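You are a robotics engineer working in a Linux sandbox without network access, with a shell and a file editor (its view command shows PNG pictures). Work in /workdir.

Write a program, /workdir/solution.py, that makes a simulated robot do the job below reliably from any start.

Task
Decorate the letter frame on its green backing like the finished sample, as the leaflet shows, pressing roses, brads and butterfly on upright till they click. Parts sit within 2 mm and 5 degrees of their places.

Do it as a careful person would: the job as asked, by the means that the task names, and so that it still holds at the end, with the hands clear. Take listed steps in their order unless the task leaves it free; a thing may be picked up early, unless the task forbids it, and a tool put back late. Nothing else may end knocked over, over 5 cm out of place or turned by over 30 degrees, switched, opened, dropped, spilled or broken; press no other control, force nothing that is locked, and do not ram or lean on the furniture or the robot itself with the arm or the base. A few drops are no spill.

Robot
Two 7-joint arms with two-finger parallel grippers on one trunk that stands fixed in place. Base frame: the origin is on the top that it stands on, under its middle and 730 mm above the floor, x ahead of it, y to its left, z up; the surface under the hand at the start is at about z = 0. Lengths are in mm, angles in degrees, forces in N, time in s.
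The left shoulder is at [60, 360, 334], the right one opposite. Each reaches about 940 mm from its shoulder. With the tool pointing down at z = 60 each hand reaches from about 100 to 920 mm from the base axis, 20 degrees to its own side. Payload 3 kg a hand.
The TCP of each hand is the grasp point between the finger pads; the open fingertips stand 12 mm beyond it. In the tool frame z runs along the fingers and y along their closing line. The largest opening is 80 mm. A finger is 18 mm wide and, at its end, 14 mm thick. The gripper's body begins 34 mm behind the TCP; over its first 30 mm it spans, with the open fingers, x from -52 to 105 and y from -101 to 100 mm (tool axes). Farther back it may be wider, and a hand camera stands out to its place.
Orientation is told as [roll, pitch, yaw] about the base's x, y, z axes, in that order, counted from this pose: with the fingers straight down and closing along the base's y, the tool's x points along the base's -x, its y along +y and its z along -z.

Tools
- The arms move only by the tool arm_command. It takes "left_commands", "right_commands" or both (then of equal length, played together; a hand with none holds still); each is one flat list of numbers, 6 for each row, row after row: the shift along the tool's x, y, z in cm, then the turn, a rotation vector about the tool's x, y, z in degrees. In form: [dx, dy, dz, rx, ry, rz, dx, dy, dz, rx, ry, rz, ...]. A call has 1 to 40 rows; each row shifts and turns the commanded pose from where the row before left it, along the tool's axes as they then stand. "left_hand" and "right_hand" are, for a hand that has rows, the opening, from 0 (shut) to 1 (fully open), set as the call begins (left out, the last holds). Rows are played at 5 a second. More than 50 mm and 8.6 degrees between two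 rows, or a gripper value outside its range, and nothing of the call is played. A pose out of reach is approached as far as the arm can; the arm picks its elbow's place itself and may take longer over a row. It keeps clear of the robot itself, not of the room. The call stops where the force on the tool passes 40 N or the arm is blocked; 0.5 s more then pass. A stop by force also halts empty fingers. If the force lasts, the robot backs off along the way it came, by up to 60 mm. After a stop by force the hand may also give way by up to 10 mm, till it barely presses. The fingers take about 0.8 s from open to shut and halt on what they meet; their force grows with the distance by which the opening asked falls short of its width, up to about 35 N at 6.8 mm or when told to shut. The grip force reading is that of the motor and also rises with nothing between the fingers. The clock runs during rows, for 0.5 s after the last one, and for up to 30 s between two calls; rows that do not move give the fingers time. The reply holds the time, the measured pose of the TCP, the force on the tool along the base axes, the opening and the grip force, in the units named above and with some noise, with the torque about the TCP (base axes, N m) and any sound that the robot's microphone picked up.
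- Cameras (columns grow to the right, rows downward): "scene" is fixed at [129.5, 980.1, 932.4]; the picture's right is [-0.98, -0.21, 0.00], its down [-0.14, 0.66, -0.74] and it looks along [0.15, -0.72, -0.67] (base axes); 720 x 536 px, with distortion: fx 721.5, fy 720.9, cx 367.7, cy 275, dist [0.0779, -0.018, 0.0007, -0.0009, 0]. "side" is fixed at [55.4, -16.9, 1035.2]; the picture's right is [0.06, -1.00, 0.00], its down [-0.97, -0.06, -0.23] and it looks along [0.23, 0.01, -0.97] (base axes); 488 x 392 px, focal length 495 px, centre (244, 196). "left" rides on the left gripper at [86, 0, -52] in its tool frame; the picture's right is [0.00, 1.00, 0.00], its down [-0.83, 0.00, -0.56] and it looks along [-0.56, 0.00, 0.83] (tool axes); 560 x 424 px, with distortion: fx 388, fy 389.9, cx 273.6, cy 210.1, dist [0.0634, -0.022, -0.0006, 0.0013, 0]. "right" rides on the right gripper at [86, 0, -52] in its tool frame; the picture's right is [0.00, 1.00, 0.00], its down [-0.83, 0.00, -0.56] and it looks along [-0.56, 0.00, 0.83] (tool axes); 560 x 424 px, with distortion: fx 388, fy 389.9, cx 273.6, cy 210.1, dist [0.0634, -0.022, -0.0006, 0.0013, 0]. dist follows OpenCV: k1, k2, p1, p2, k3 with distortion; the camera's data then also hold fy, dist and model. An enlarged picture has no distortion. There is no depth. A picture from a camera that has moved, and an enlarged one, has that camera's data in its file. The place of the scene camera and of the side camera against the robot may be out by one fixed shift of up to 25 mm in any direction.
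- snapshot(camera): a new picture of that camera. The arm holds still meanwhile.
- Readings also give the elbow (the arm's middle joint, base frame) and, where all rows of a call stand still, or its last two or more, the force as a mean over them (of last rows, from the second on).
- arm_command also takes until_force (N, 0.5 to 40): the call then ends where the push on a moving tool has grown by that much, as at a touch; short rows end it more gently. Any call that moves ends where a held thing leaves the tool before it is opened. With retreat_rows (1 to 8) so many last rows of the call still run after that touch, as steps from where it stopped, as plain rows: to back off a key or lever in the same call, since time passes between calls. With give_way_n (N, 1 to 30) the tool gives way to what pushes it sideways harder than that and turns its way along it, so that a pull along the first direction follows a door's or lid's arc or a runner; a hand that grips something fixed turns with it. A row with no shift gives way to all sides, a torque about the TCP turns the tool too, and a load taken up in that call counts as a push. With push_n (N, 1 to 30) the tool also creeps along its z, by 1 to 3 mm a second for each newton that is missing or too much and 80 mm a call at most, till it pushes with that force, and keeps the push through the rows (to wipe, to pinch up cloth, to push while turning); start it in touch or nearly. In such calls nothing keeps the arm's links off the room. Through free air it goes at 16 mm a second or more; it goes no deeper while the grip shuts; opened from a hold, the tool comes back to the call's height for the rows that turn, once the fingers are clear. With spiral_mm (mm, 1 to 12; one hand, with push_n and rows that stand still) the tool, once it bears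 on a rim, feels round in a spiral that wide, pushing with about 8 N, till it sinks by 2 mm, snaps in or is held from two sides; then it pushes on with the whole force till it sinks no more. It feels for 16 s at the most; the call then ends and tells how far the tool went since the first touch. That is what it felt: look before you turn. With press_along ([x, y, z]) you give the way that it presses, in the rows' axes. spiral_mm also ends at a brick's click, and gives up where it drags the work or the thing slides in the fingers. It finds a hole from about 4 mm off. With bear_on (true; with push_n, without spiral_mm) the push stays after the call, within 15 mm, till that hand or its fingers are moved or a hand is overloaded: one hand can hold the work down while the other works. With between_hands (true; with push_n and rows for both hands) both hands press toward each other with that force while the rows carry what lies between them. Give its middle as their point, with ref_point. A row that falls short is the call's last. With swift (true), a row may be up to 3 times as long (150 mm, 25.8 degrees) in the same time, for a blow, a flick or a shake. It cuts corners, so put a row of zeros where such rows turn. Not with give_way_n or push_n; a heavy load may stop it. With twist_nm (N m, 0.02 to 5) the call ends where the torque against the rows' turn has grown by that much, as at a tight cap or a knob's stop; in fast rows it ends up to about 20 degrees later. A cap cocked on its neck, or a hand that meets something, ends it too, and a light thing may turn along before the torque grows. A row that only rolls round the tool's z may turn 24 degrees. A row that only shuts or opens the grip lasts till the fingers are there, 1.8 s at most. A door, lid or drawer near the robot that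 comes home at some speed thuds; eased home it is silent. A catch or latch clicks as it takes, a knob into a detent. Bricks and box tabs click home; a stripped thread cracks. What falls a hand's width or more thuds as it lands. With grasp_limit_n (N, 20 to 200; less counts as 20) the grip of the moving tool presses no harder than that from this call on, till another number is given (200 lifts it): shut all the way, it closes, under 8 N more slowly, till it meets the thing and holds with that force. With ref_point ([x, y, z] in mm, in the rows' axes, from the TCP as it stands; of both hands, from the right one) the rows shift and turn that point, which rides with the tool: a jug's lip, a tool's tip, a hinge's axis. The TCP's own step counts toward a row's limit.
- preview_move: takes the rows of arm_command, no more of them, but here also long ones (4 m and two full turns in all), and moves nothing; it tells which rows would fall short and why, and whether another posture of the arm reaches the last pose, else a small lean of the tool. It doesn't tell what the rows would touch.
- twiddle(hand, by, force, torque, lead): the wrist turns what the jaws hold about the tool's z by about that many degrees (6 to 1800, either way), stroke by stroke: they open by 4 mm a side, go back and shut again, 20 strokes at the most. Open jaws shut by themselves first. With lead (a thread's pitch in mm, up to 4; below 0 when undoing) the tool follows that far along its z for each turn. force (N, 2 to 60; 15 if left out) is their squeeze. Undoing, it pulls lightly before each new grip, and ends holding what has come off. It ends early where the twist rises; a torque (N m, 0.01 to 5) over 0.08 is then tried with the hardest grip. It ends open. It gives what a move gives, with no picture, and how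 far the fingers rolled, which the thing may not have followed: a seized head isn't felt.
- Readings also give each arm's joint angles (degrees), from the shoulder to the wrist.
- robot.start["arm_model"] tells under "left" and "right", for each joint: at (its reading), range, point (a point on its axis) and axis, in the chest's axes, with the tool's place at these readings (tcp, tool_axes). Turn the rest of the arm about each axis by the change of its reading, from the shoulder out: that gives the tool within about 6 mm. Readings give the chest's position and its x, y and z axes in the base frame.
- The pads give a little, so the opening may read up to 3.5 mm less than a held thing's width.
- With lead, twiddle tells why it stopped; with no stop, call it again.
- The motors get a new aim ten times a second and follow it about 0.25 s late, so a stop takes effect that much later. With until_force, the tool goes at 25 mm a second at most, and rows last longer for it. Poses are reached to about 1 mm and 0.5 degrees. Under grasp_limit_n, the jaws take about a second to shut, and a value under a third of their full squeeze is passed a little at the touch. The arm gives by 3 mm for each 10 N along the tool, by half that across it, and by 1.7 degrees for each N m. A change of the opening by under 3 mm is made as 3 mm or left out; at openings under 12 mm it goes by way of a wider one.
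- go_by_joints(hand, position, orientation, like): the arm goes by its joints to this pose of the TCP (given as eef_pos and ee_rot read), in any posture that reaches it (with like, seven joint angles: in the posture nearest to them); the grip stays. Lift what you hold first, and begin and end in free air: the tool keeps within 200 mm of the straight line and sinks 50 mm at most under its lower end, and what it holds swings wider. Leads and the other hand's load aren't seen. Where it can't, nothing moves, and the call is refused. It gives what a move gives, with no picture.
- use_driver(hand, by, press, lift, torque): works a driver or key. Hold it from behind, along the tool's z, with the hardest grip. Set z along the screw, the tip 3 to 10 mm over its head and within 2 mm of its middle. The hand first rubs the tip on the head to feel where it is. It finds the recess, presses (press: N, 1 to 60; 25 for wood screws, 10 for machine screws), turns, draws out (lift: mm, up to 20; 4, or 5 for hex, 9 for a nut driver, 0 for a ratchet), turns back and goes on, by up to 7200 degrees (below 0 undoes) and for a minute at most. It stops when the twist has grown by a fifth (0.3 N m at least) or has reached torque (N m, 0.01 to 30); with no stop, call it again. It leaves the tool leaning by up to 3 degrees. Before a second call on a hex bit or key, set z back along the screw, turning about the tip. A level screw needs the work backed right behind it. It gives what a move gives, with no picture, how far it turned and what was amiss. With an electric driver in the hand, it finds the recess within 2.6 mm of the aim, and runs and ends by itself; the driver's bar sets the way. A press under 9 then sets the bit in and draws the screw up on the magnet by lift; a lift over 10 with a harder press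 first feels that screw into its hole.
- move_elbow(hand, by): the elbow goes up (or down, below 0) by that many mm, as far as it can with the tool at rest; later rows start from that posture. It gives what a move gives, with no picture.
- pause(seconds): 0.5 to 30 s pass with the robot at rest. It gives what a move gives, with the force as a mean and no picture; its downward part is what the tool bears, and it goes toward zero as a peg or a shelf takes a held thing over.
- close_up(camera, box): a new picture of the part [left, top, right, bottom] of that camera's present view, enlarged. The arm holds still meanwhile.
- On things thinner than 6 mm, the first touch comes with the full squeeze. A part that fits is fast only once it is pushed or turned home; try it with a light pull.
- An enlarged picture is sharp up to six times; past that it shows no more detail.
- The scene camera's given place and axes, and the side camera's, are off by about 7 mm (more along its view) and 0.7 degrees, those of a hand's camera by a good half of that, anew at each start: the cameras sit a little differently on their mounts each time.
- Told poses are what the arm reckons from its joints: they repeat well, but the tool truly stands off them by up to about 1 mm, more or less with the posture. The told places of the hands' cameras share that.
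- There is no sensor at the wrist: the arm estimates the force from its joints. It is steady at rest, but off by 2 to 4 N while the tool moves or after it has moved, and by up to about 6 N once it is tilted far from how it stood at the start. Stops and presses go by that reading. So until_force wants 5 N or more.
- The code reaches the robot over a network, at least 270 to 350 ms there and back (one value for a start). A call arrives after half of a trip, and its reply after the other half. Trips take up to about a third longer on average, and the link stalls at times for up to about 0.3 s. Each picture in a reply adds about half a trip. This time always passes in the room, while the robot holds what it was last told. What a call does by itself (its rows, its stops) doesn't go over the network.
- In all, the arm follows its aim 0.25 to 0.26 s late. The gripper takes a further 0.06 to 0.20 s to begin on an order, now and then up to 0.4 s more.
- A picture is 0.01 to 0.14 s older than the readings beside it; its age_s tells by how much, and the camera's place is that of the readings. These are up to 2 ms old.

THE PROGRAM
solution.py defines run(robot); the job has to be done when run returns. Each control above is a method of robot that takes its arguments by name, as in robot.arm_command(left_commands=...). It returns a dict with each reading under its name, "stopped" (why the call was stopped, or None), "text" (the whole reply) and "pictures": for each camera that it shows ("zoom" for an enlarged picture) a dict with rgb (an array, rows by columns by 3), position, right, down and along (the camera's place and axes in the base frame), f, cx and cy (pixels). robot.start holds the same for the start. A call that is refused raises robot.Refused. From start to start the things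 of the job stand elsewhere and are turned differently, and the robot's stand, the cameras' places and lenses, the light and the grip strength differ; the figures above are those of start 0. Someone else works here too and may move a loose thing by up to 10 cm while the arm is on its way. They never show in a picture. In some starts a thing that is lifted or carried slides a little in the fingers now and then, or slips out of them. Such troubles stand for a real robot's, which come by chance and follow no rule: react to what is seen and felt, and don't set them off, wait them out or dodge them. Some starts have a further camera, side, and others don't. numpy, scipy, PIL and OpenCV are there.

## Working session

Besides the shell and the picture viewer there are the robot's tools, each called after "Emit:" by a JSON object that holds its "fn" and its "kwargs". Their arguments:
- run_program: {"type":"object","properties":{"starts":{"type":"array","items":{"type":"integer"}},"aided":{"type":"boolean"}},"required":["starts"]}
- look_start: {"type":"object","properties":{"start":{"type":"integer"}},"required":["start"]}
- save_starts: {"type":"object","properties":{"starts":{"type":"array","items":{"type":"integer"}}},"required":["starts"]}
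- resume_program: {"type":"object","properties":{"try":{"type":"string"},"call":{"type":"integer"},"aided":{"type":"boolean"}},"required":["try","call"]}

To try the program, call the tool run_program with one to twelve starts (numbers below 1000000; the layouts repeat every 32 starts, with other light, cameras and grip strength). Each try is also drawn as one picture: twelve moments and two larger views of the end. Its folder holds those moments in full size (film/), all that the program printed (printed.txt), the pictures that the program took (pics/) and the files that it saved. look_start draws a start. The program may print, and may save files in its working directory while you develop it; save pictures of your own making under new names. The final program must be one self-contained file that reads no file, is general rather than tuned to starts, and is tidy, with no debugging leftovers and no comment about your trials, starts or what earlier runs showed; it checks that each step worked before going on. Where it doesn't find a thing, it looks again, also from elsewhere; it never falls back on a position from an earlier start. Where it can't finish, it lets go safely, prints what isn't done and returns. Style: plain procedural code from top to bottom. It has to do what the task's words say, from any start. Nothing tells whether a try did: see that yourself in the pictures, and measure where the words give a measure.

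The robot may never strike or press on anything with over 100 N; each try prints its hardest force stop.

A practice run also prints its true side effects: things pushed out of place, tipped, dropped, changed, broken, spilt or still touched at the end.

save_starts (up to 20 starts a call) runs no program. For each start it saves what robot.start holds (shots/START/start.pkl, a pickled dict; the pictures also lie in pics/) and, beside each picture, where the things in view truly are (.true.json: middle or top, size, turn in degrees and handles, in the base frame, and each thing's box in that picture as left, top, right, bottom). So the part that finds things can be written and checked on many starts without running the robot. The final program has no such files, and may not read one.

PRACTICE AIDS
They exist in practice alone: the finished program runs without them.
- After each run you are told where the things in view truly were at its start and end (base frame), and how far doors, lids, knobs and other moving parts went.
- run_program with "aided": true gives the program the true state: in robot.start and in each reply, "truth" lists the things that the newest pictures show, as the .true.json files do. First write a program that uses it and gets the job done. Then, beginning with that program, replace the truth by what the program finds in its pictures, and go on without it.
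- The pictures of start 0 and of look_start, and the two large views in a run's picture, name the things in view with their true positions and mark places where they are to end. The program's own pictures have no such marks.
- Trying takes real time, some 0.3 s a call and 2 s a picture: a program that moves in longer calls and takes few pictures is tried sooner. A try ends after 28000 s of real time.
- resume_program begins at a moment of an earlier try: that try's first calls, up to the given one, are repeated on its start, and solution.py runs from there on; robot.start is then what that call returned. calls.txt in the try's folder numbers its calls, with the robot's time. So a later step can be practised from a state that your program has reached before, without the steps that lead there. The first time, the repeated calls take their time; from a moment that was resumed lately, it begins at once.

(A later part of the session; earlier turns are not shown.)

View /tmp/ends050_0.png

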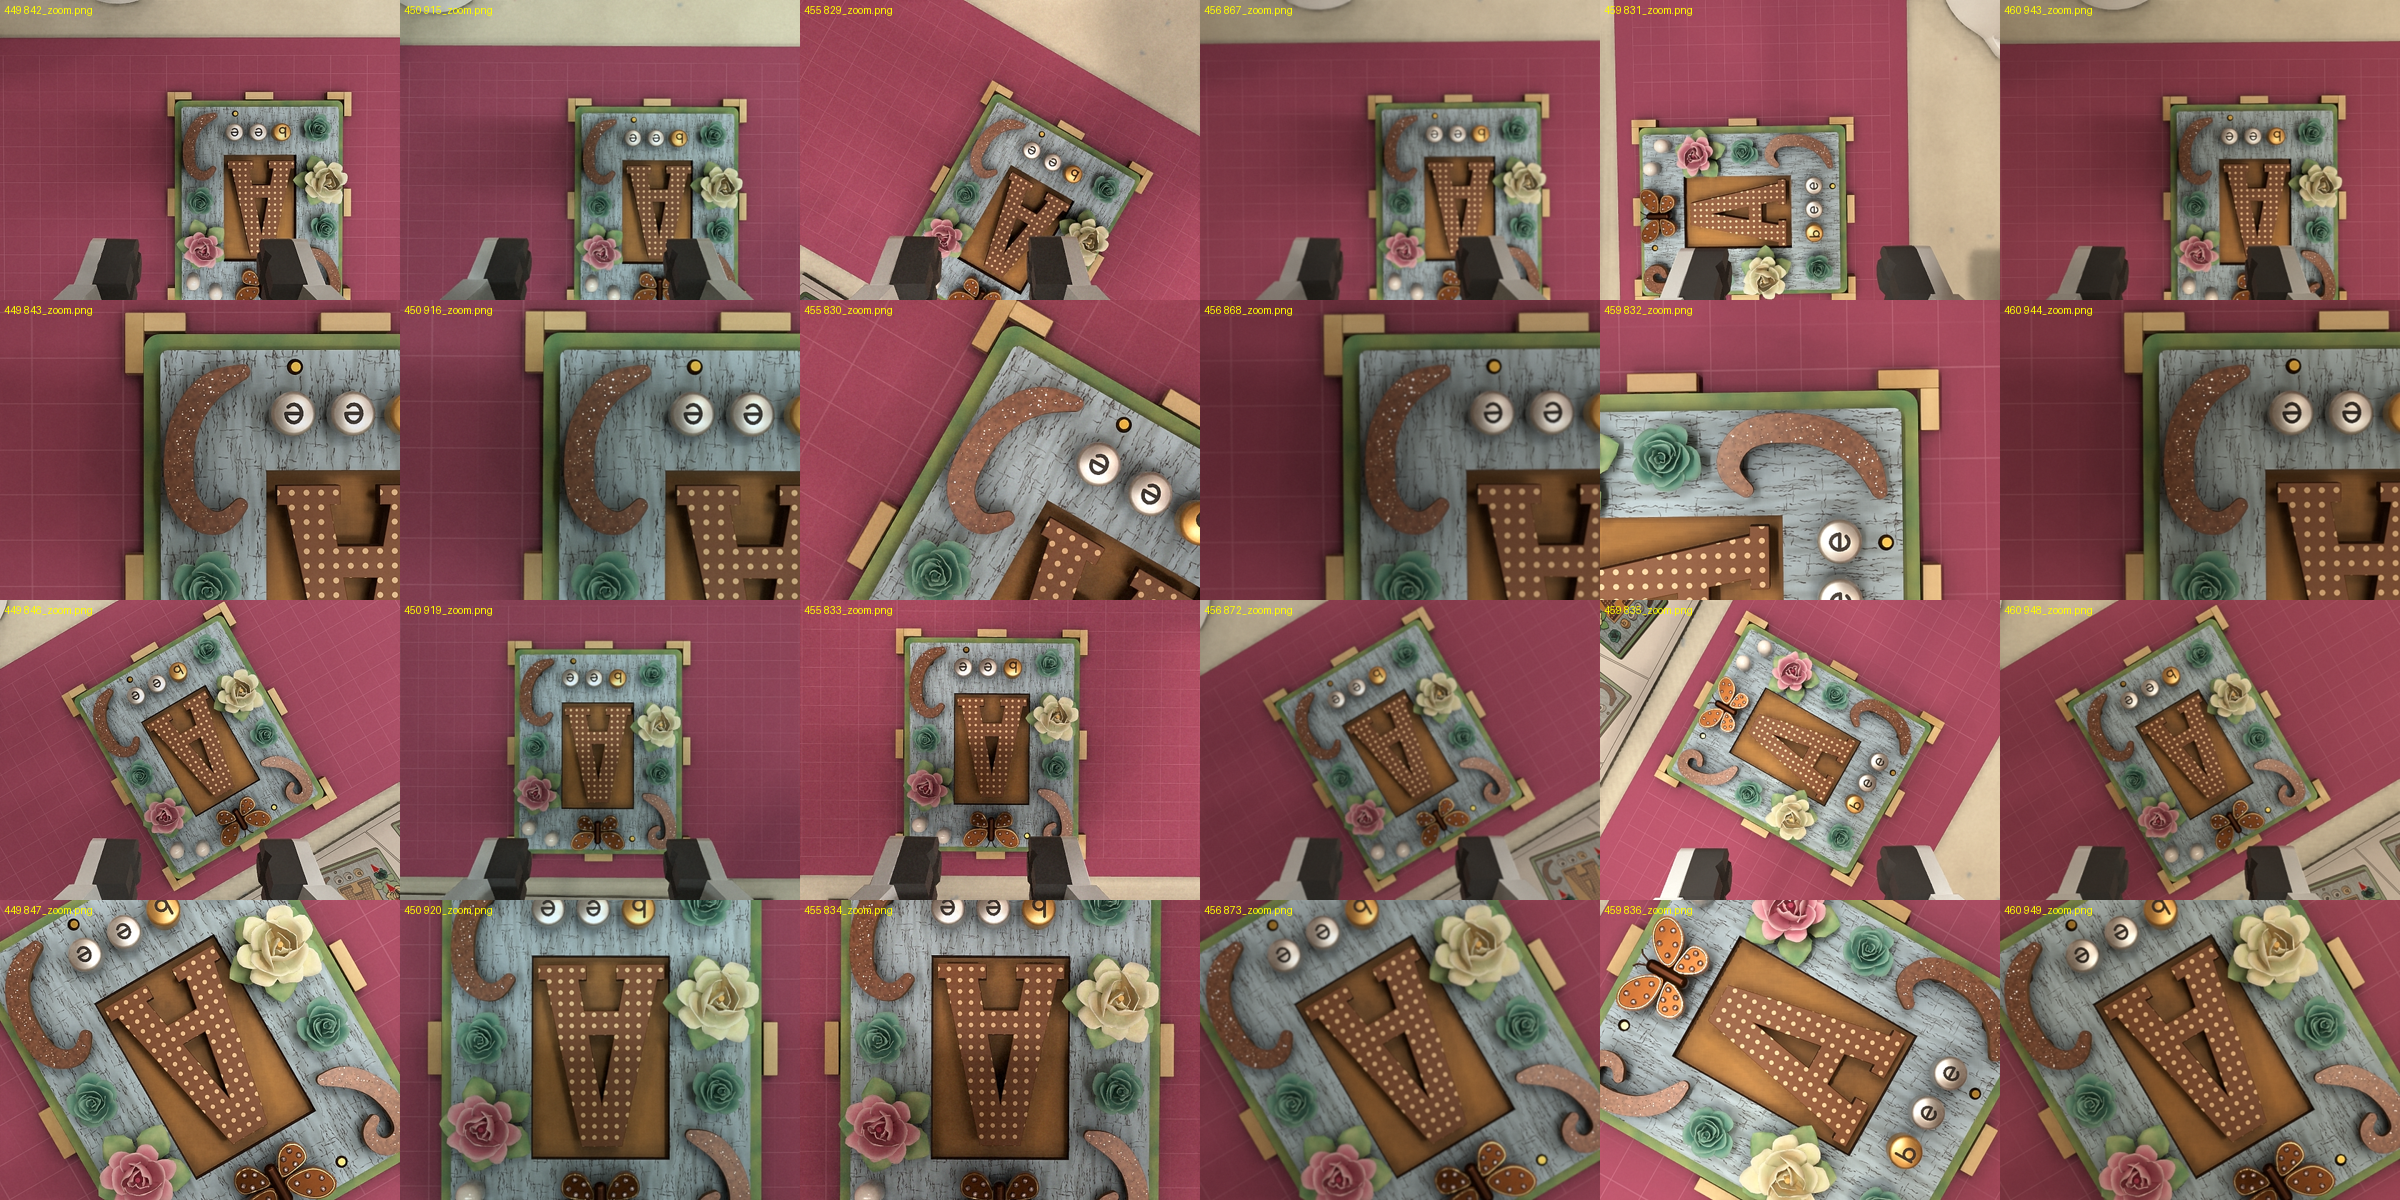

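View /tmp/ends050_1.png

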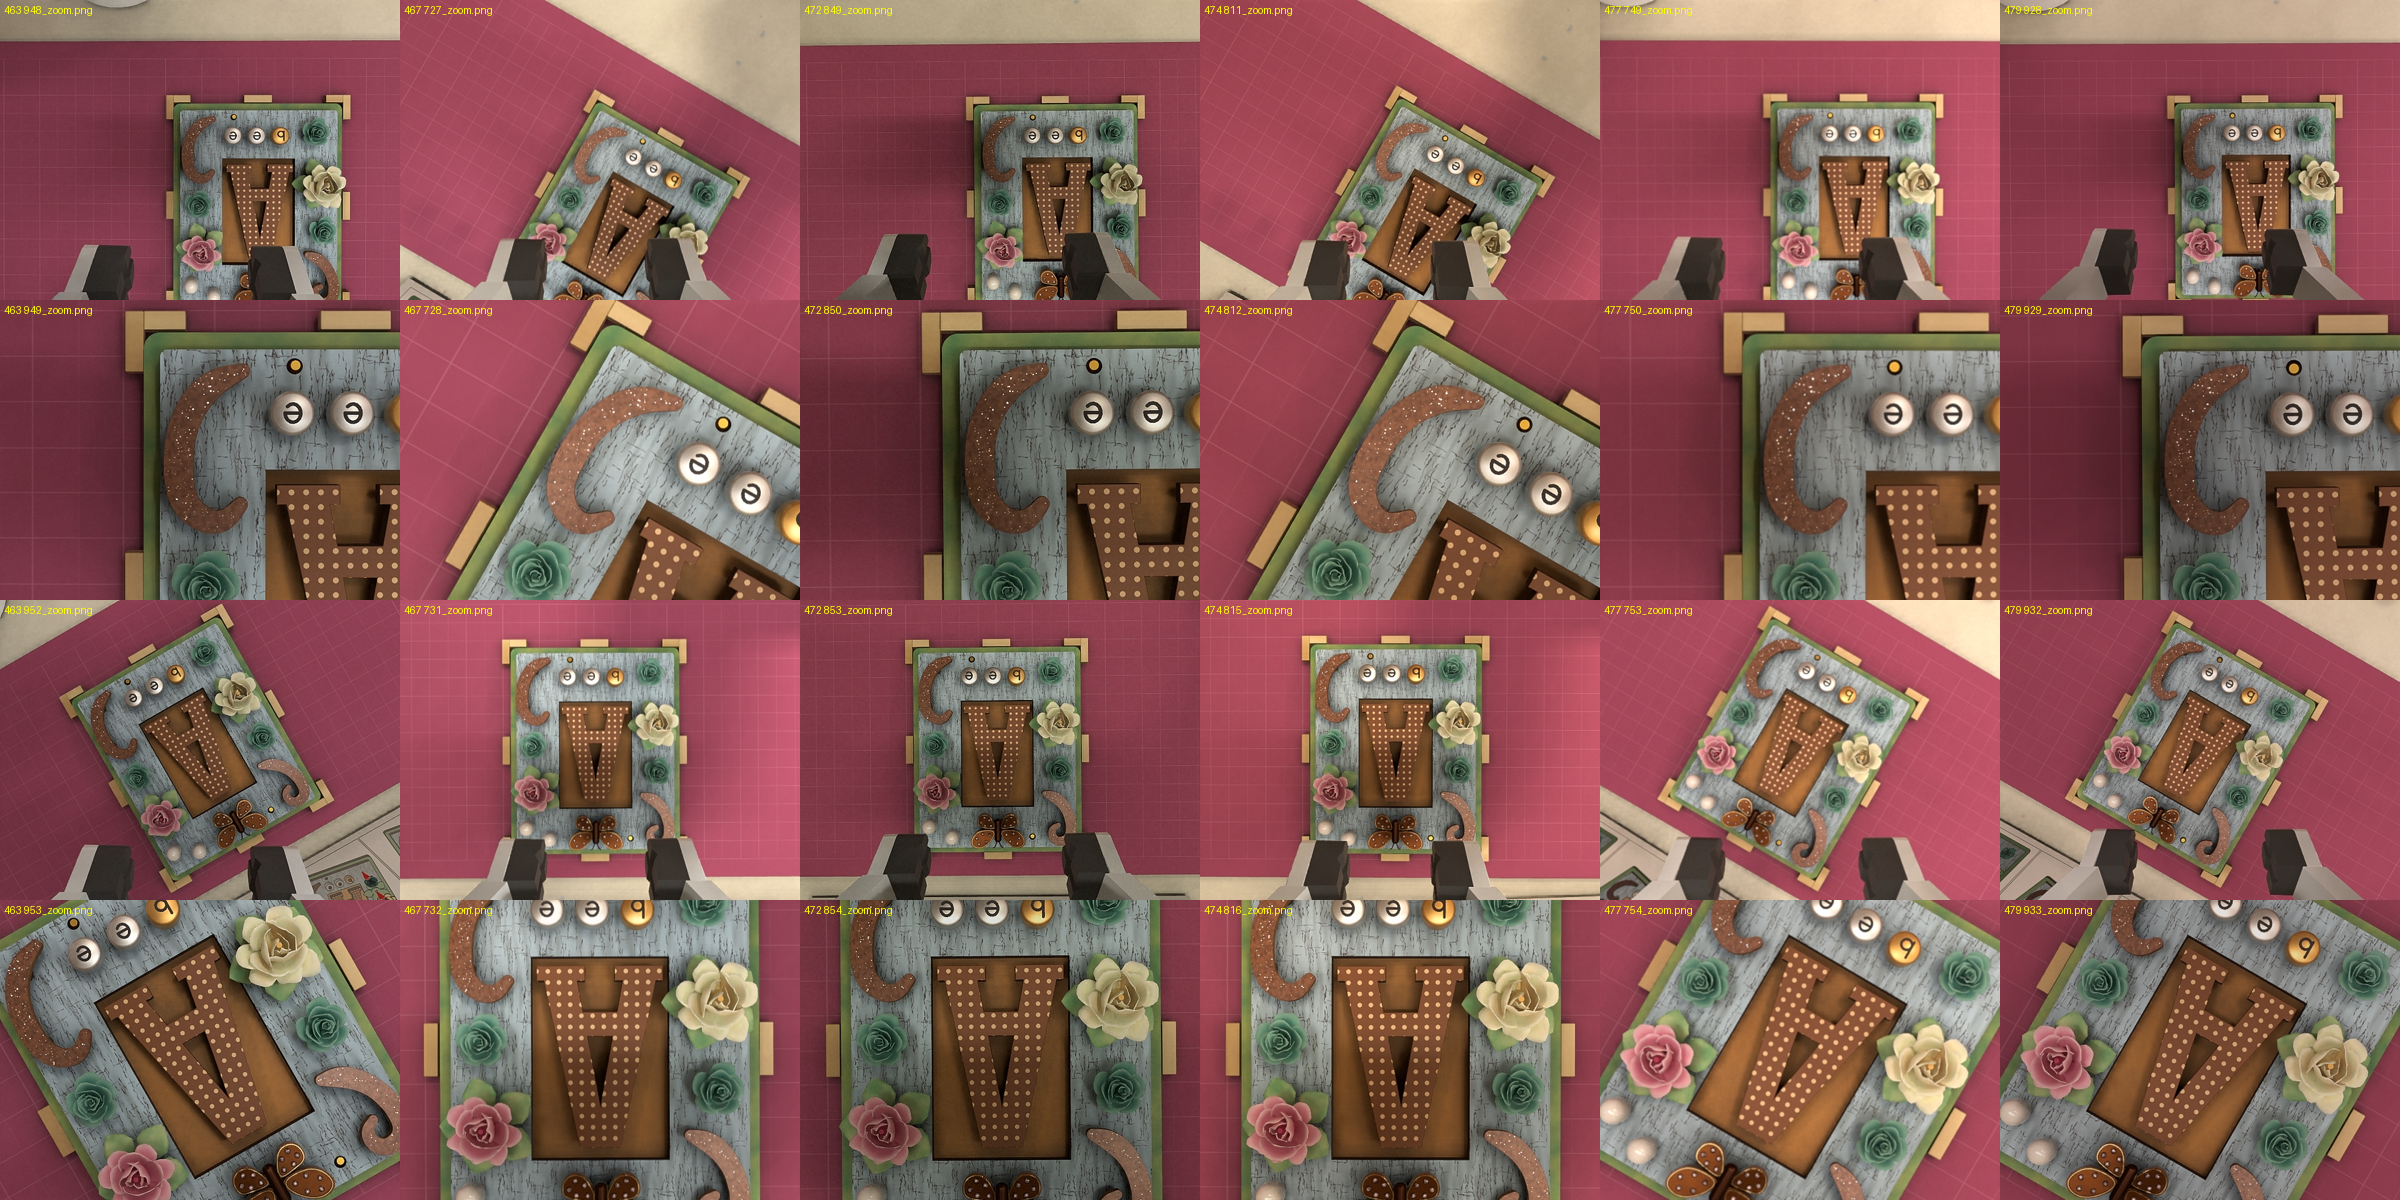

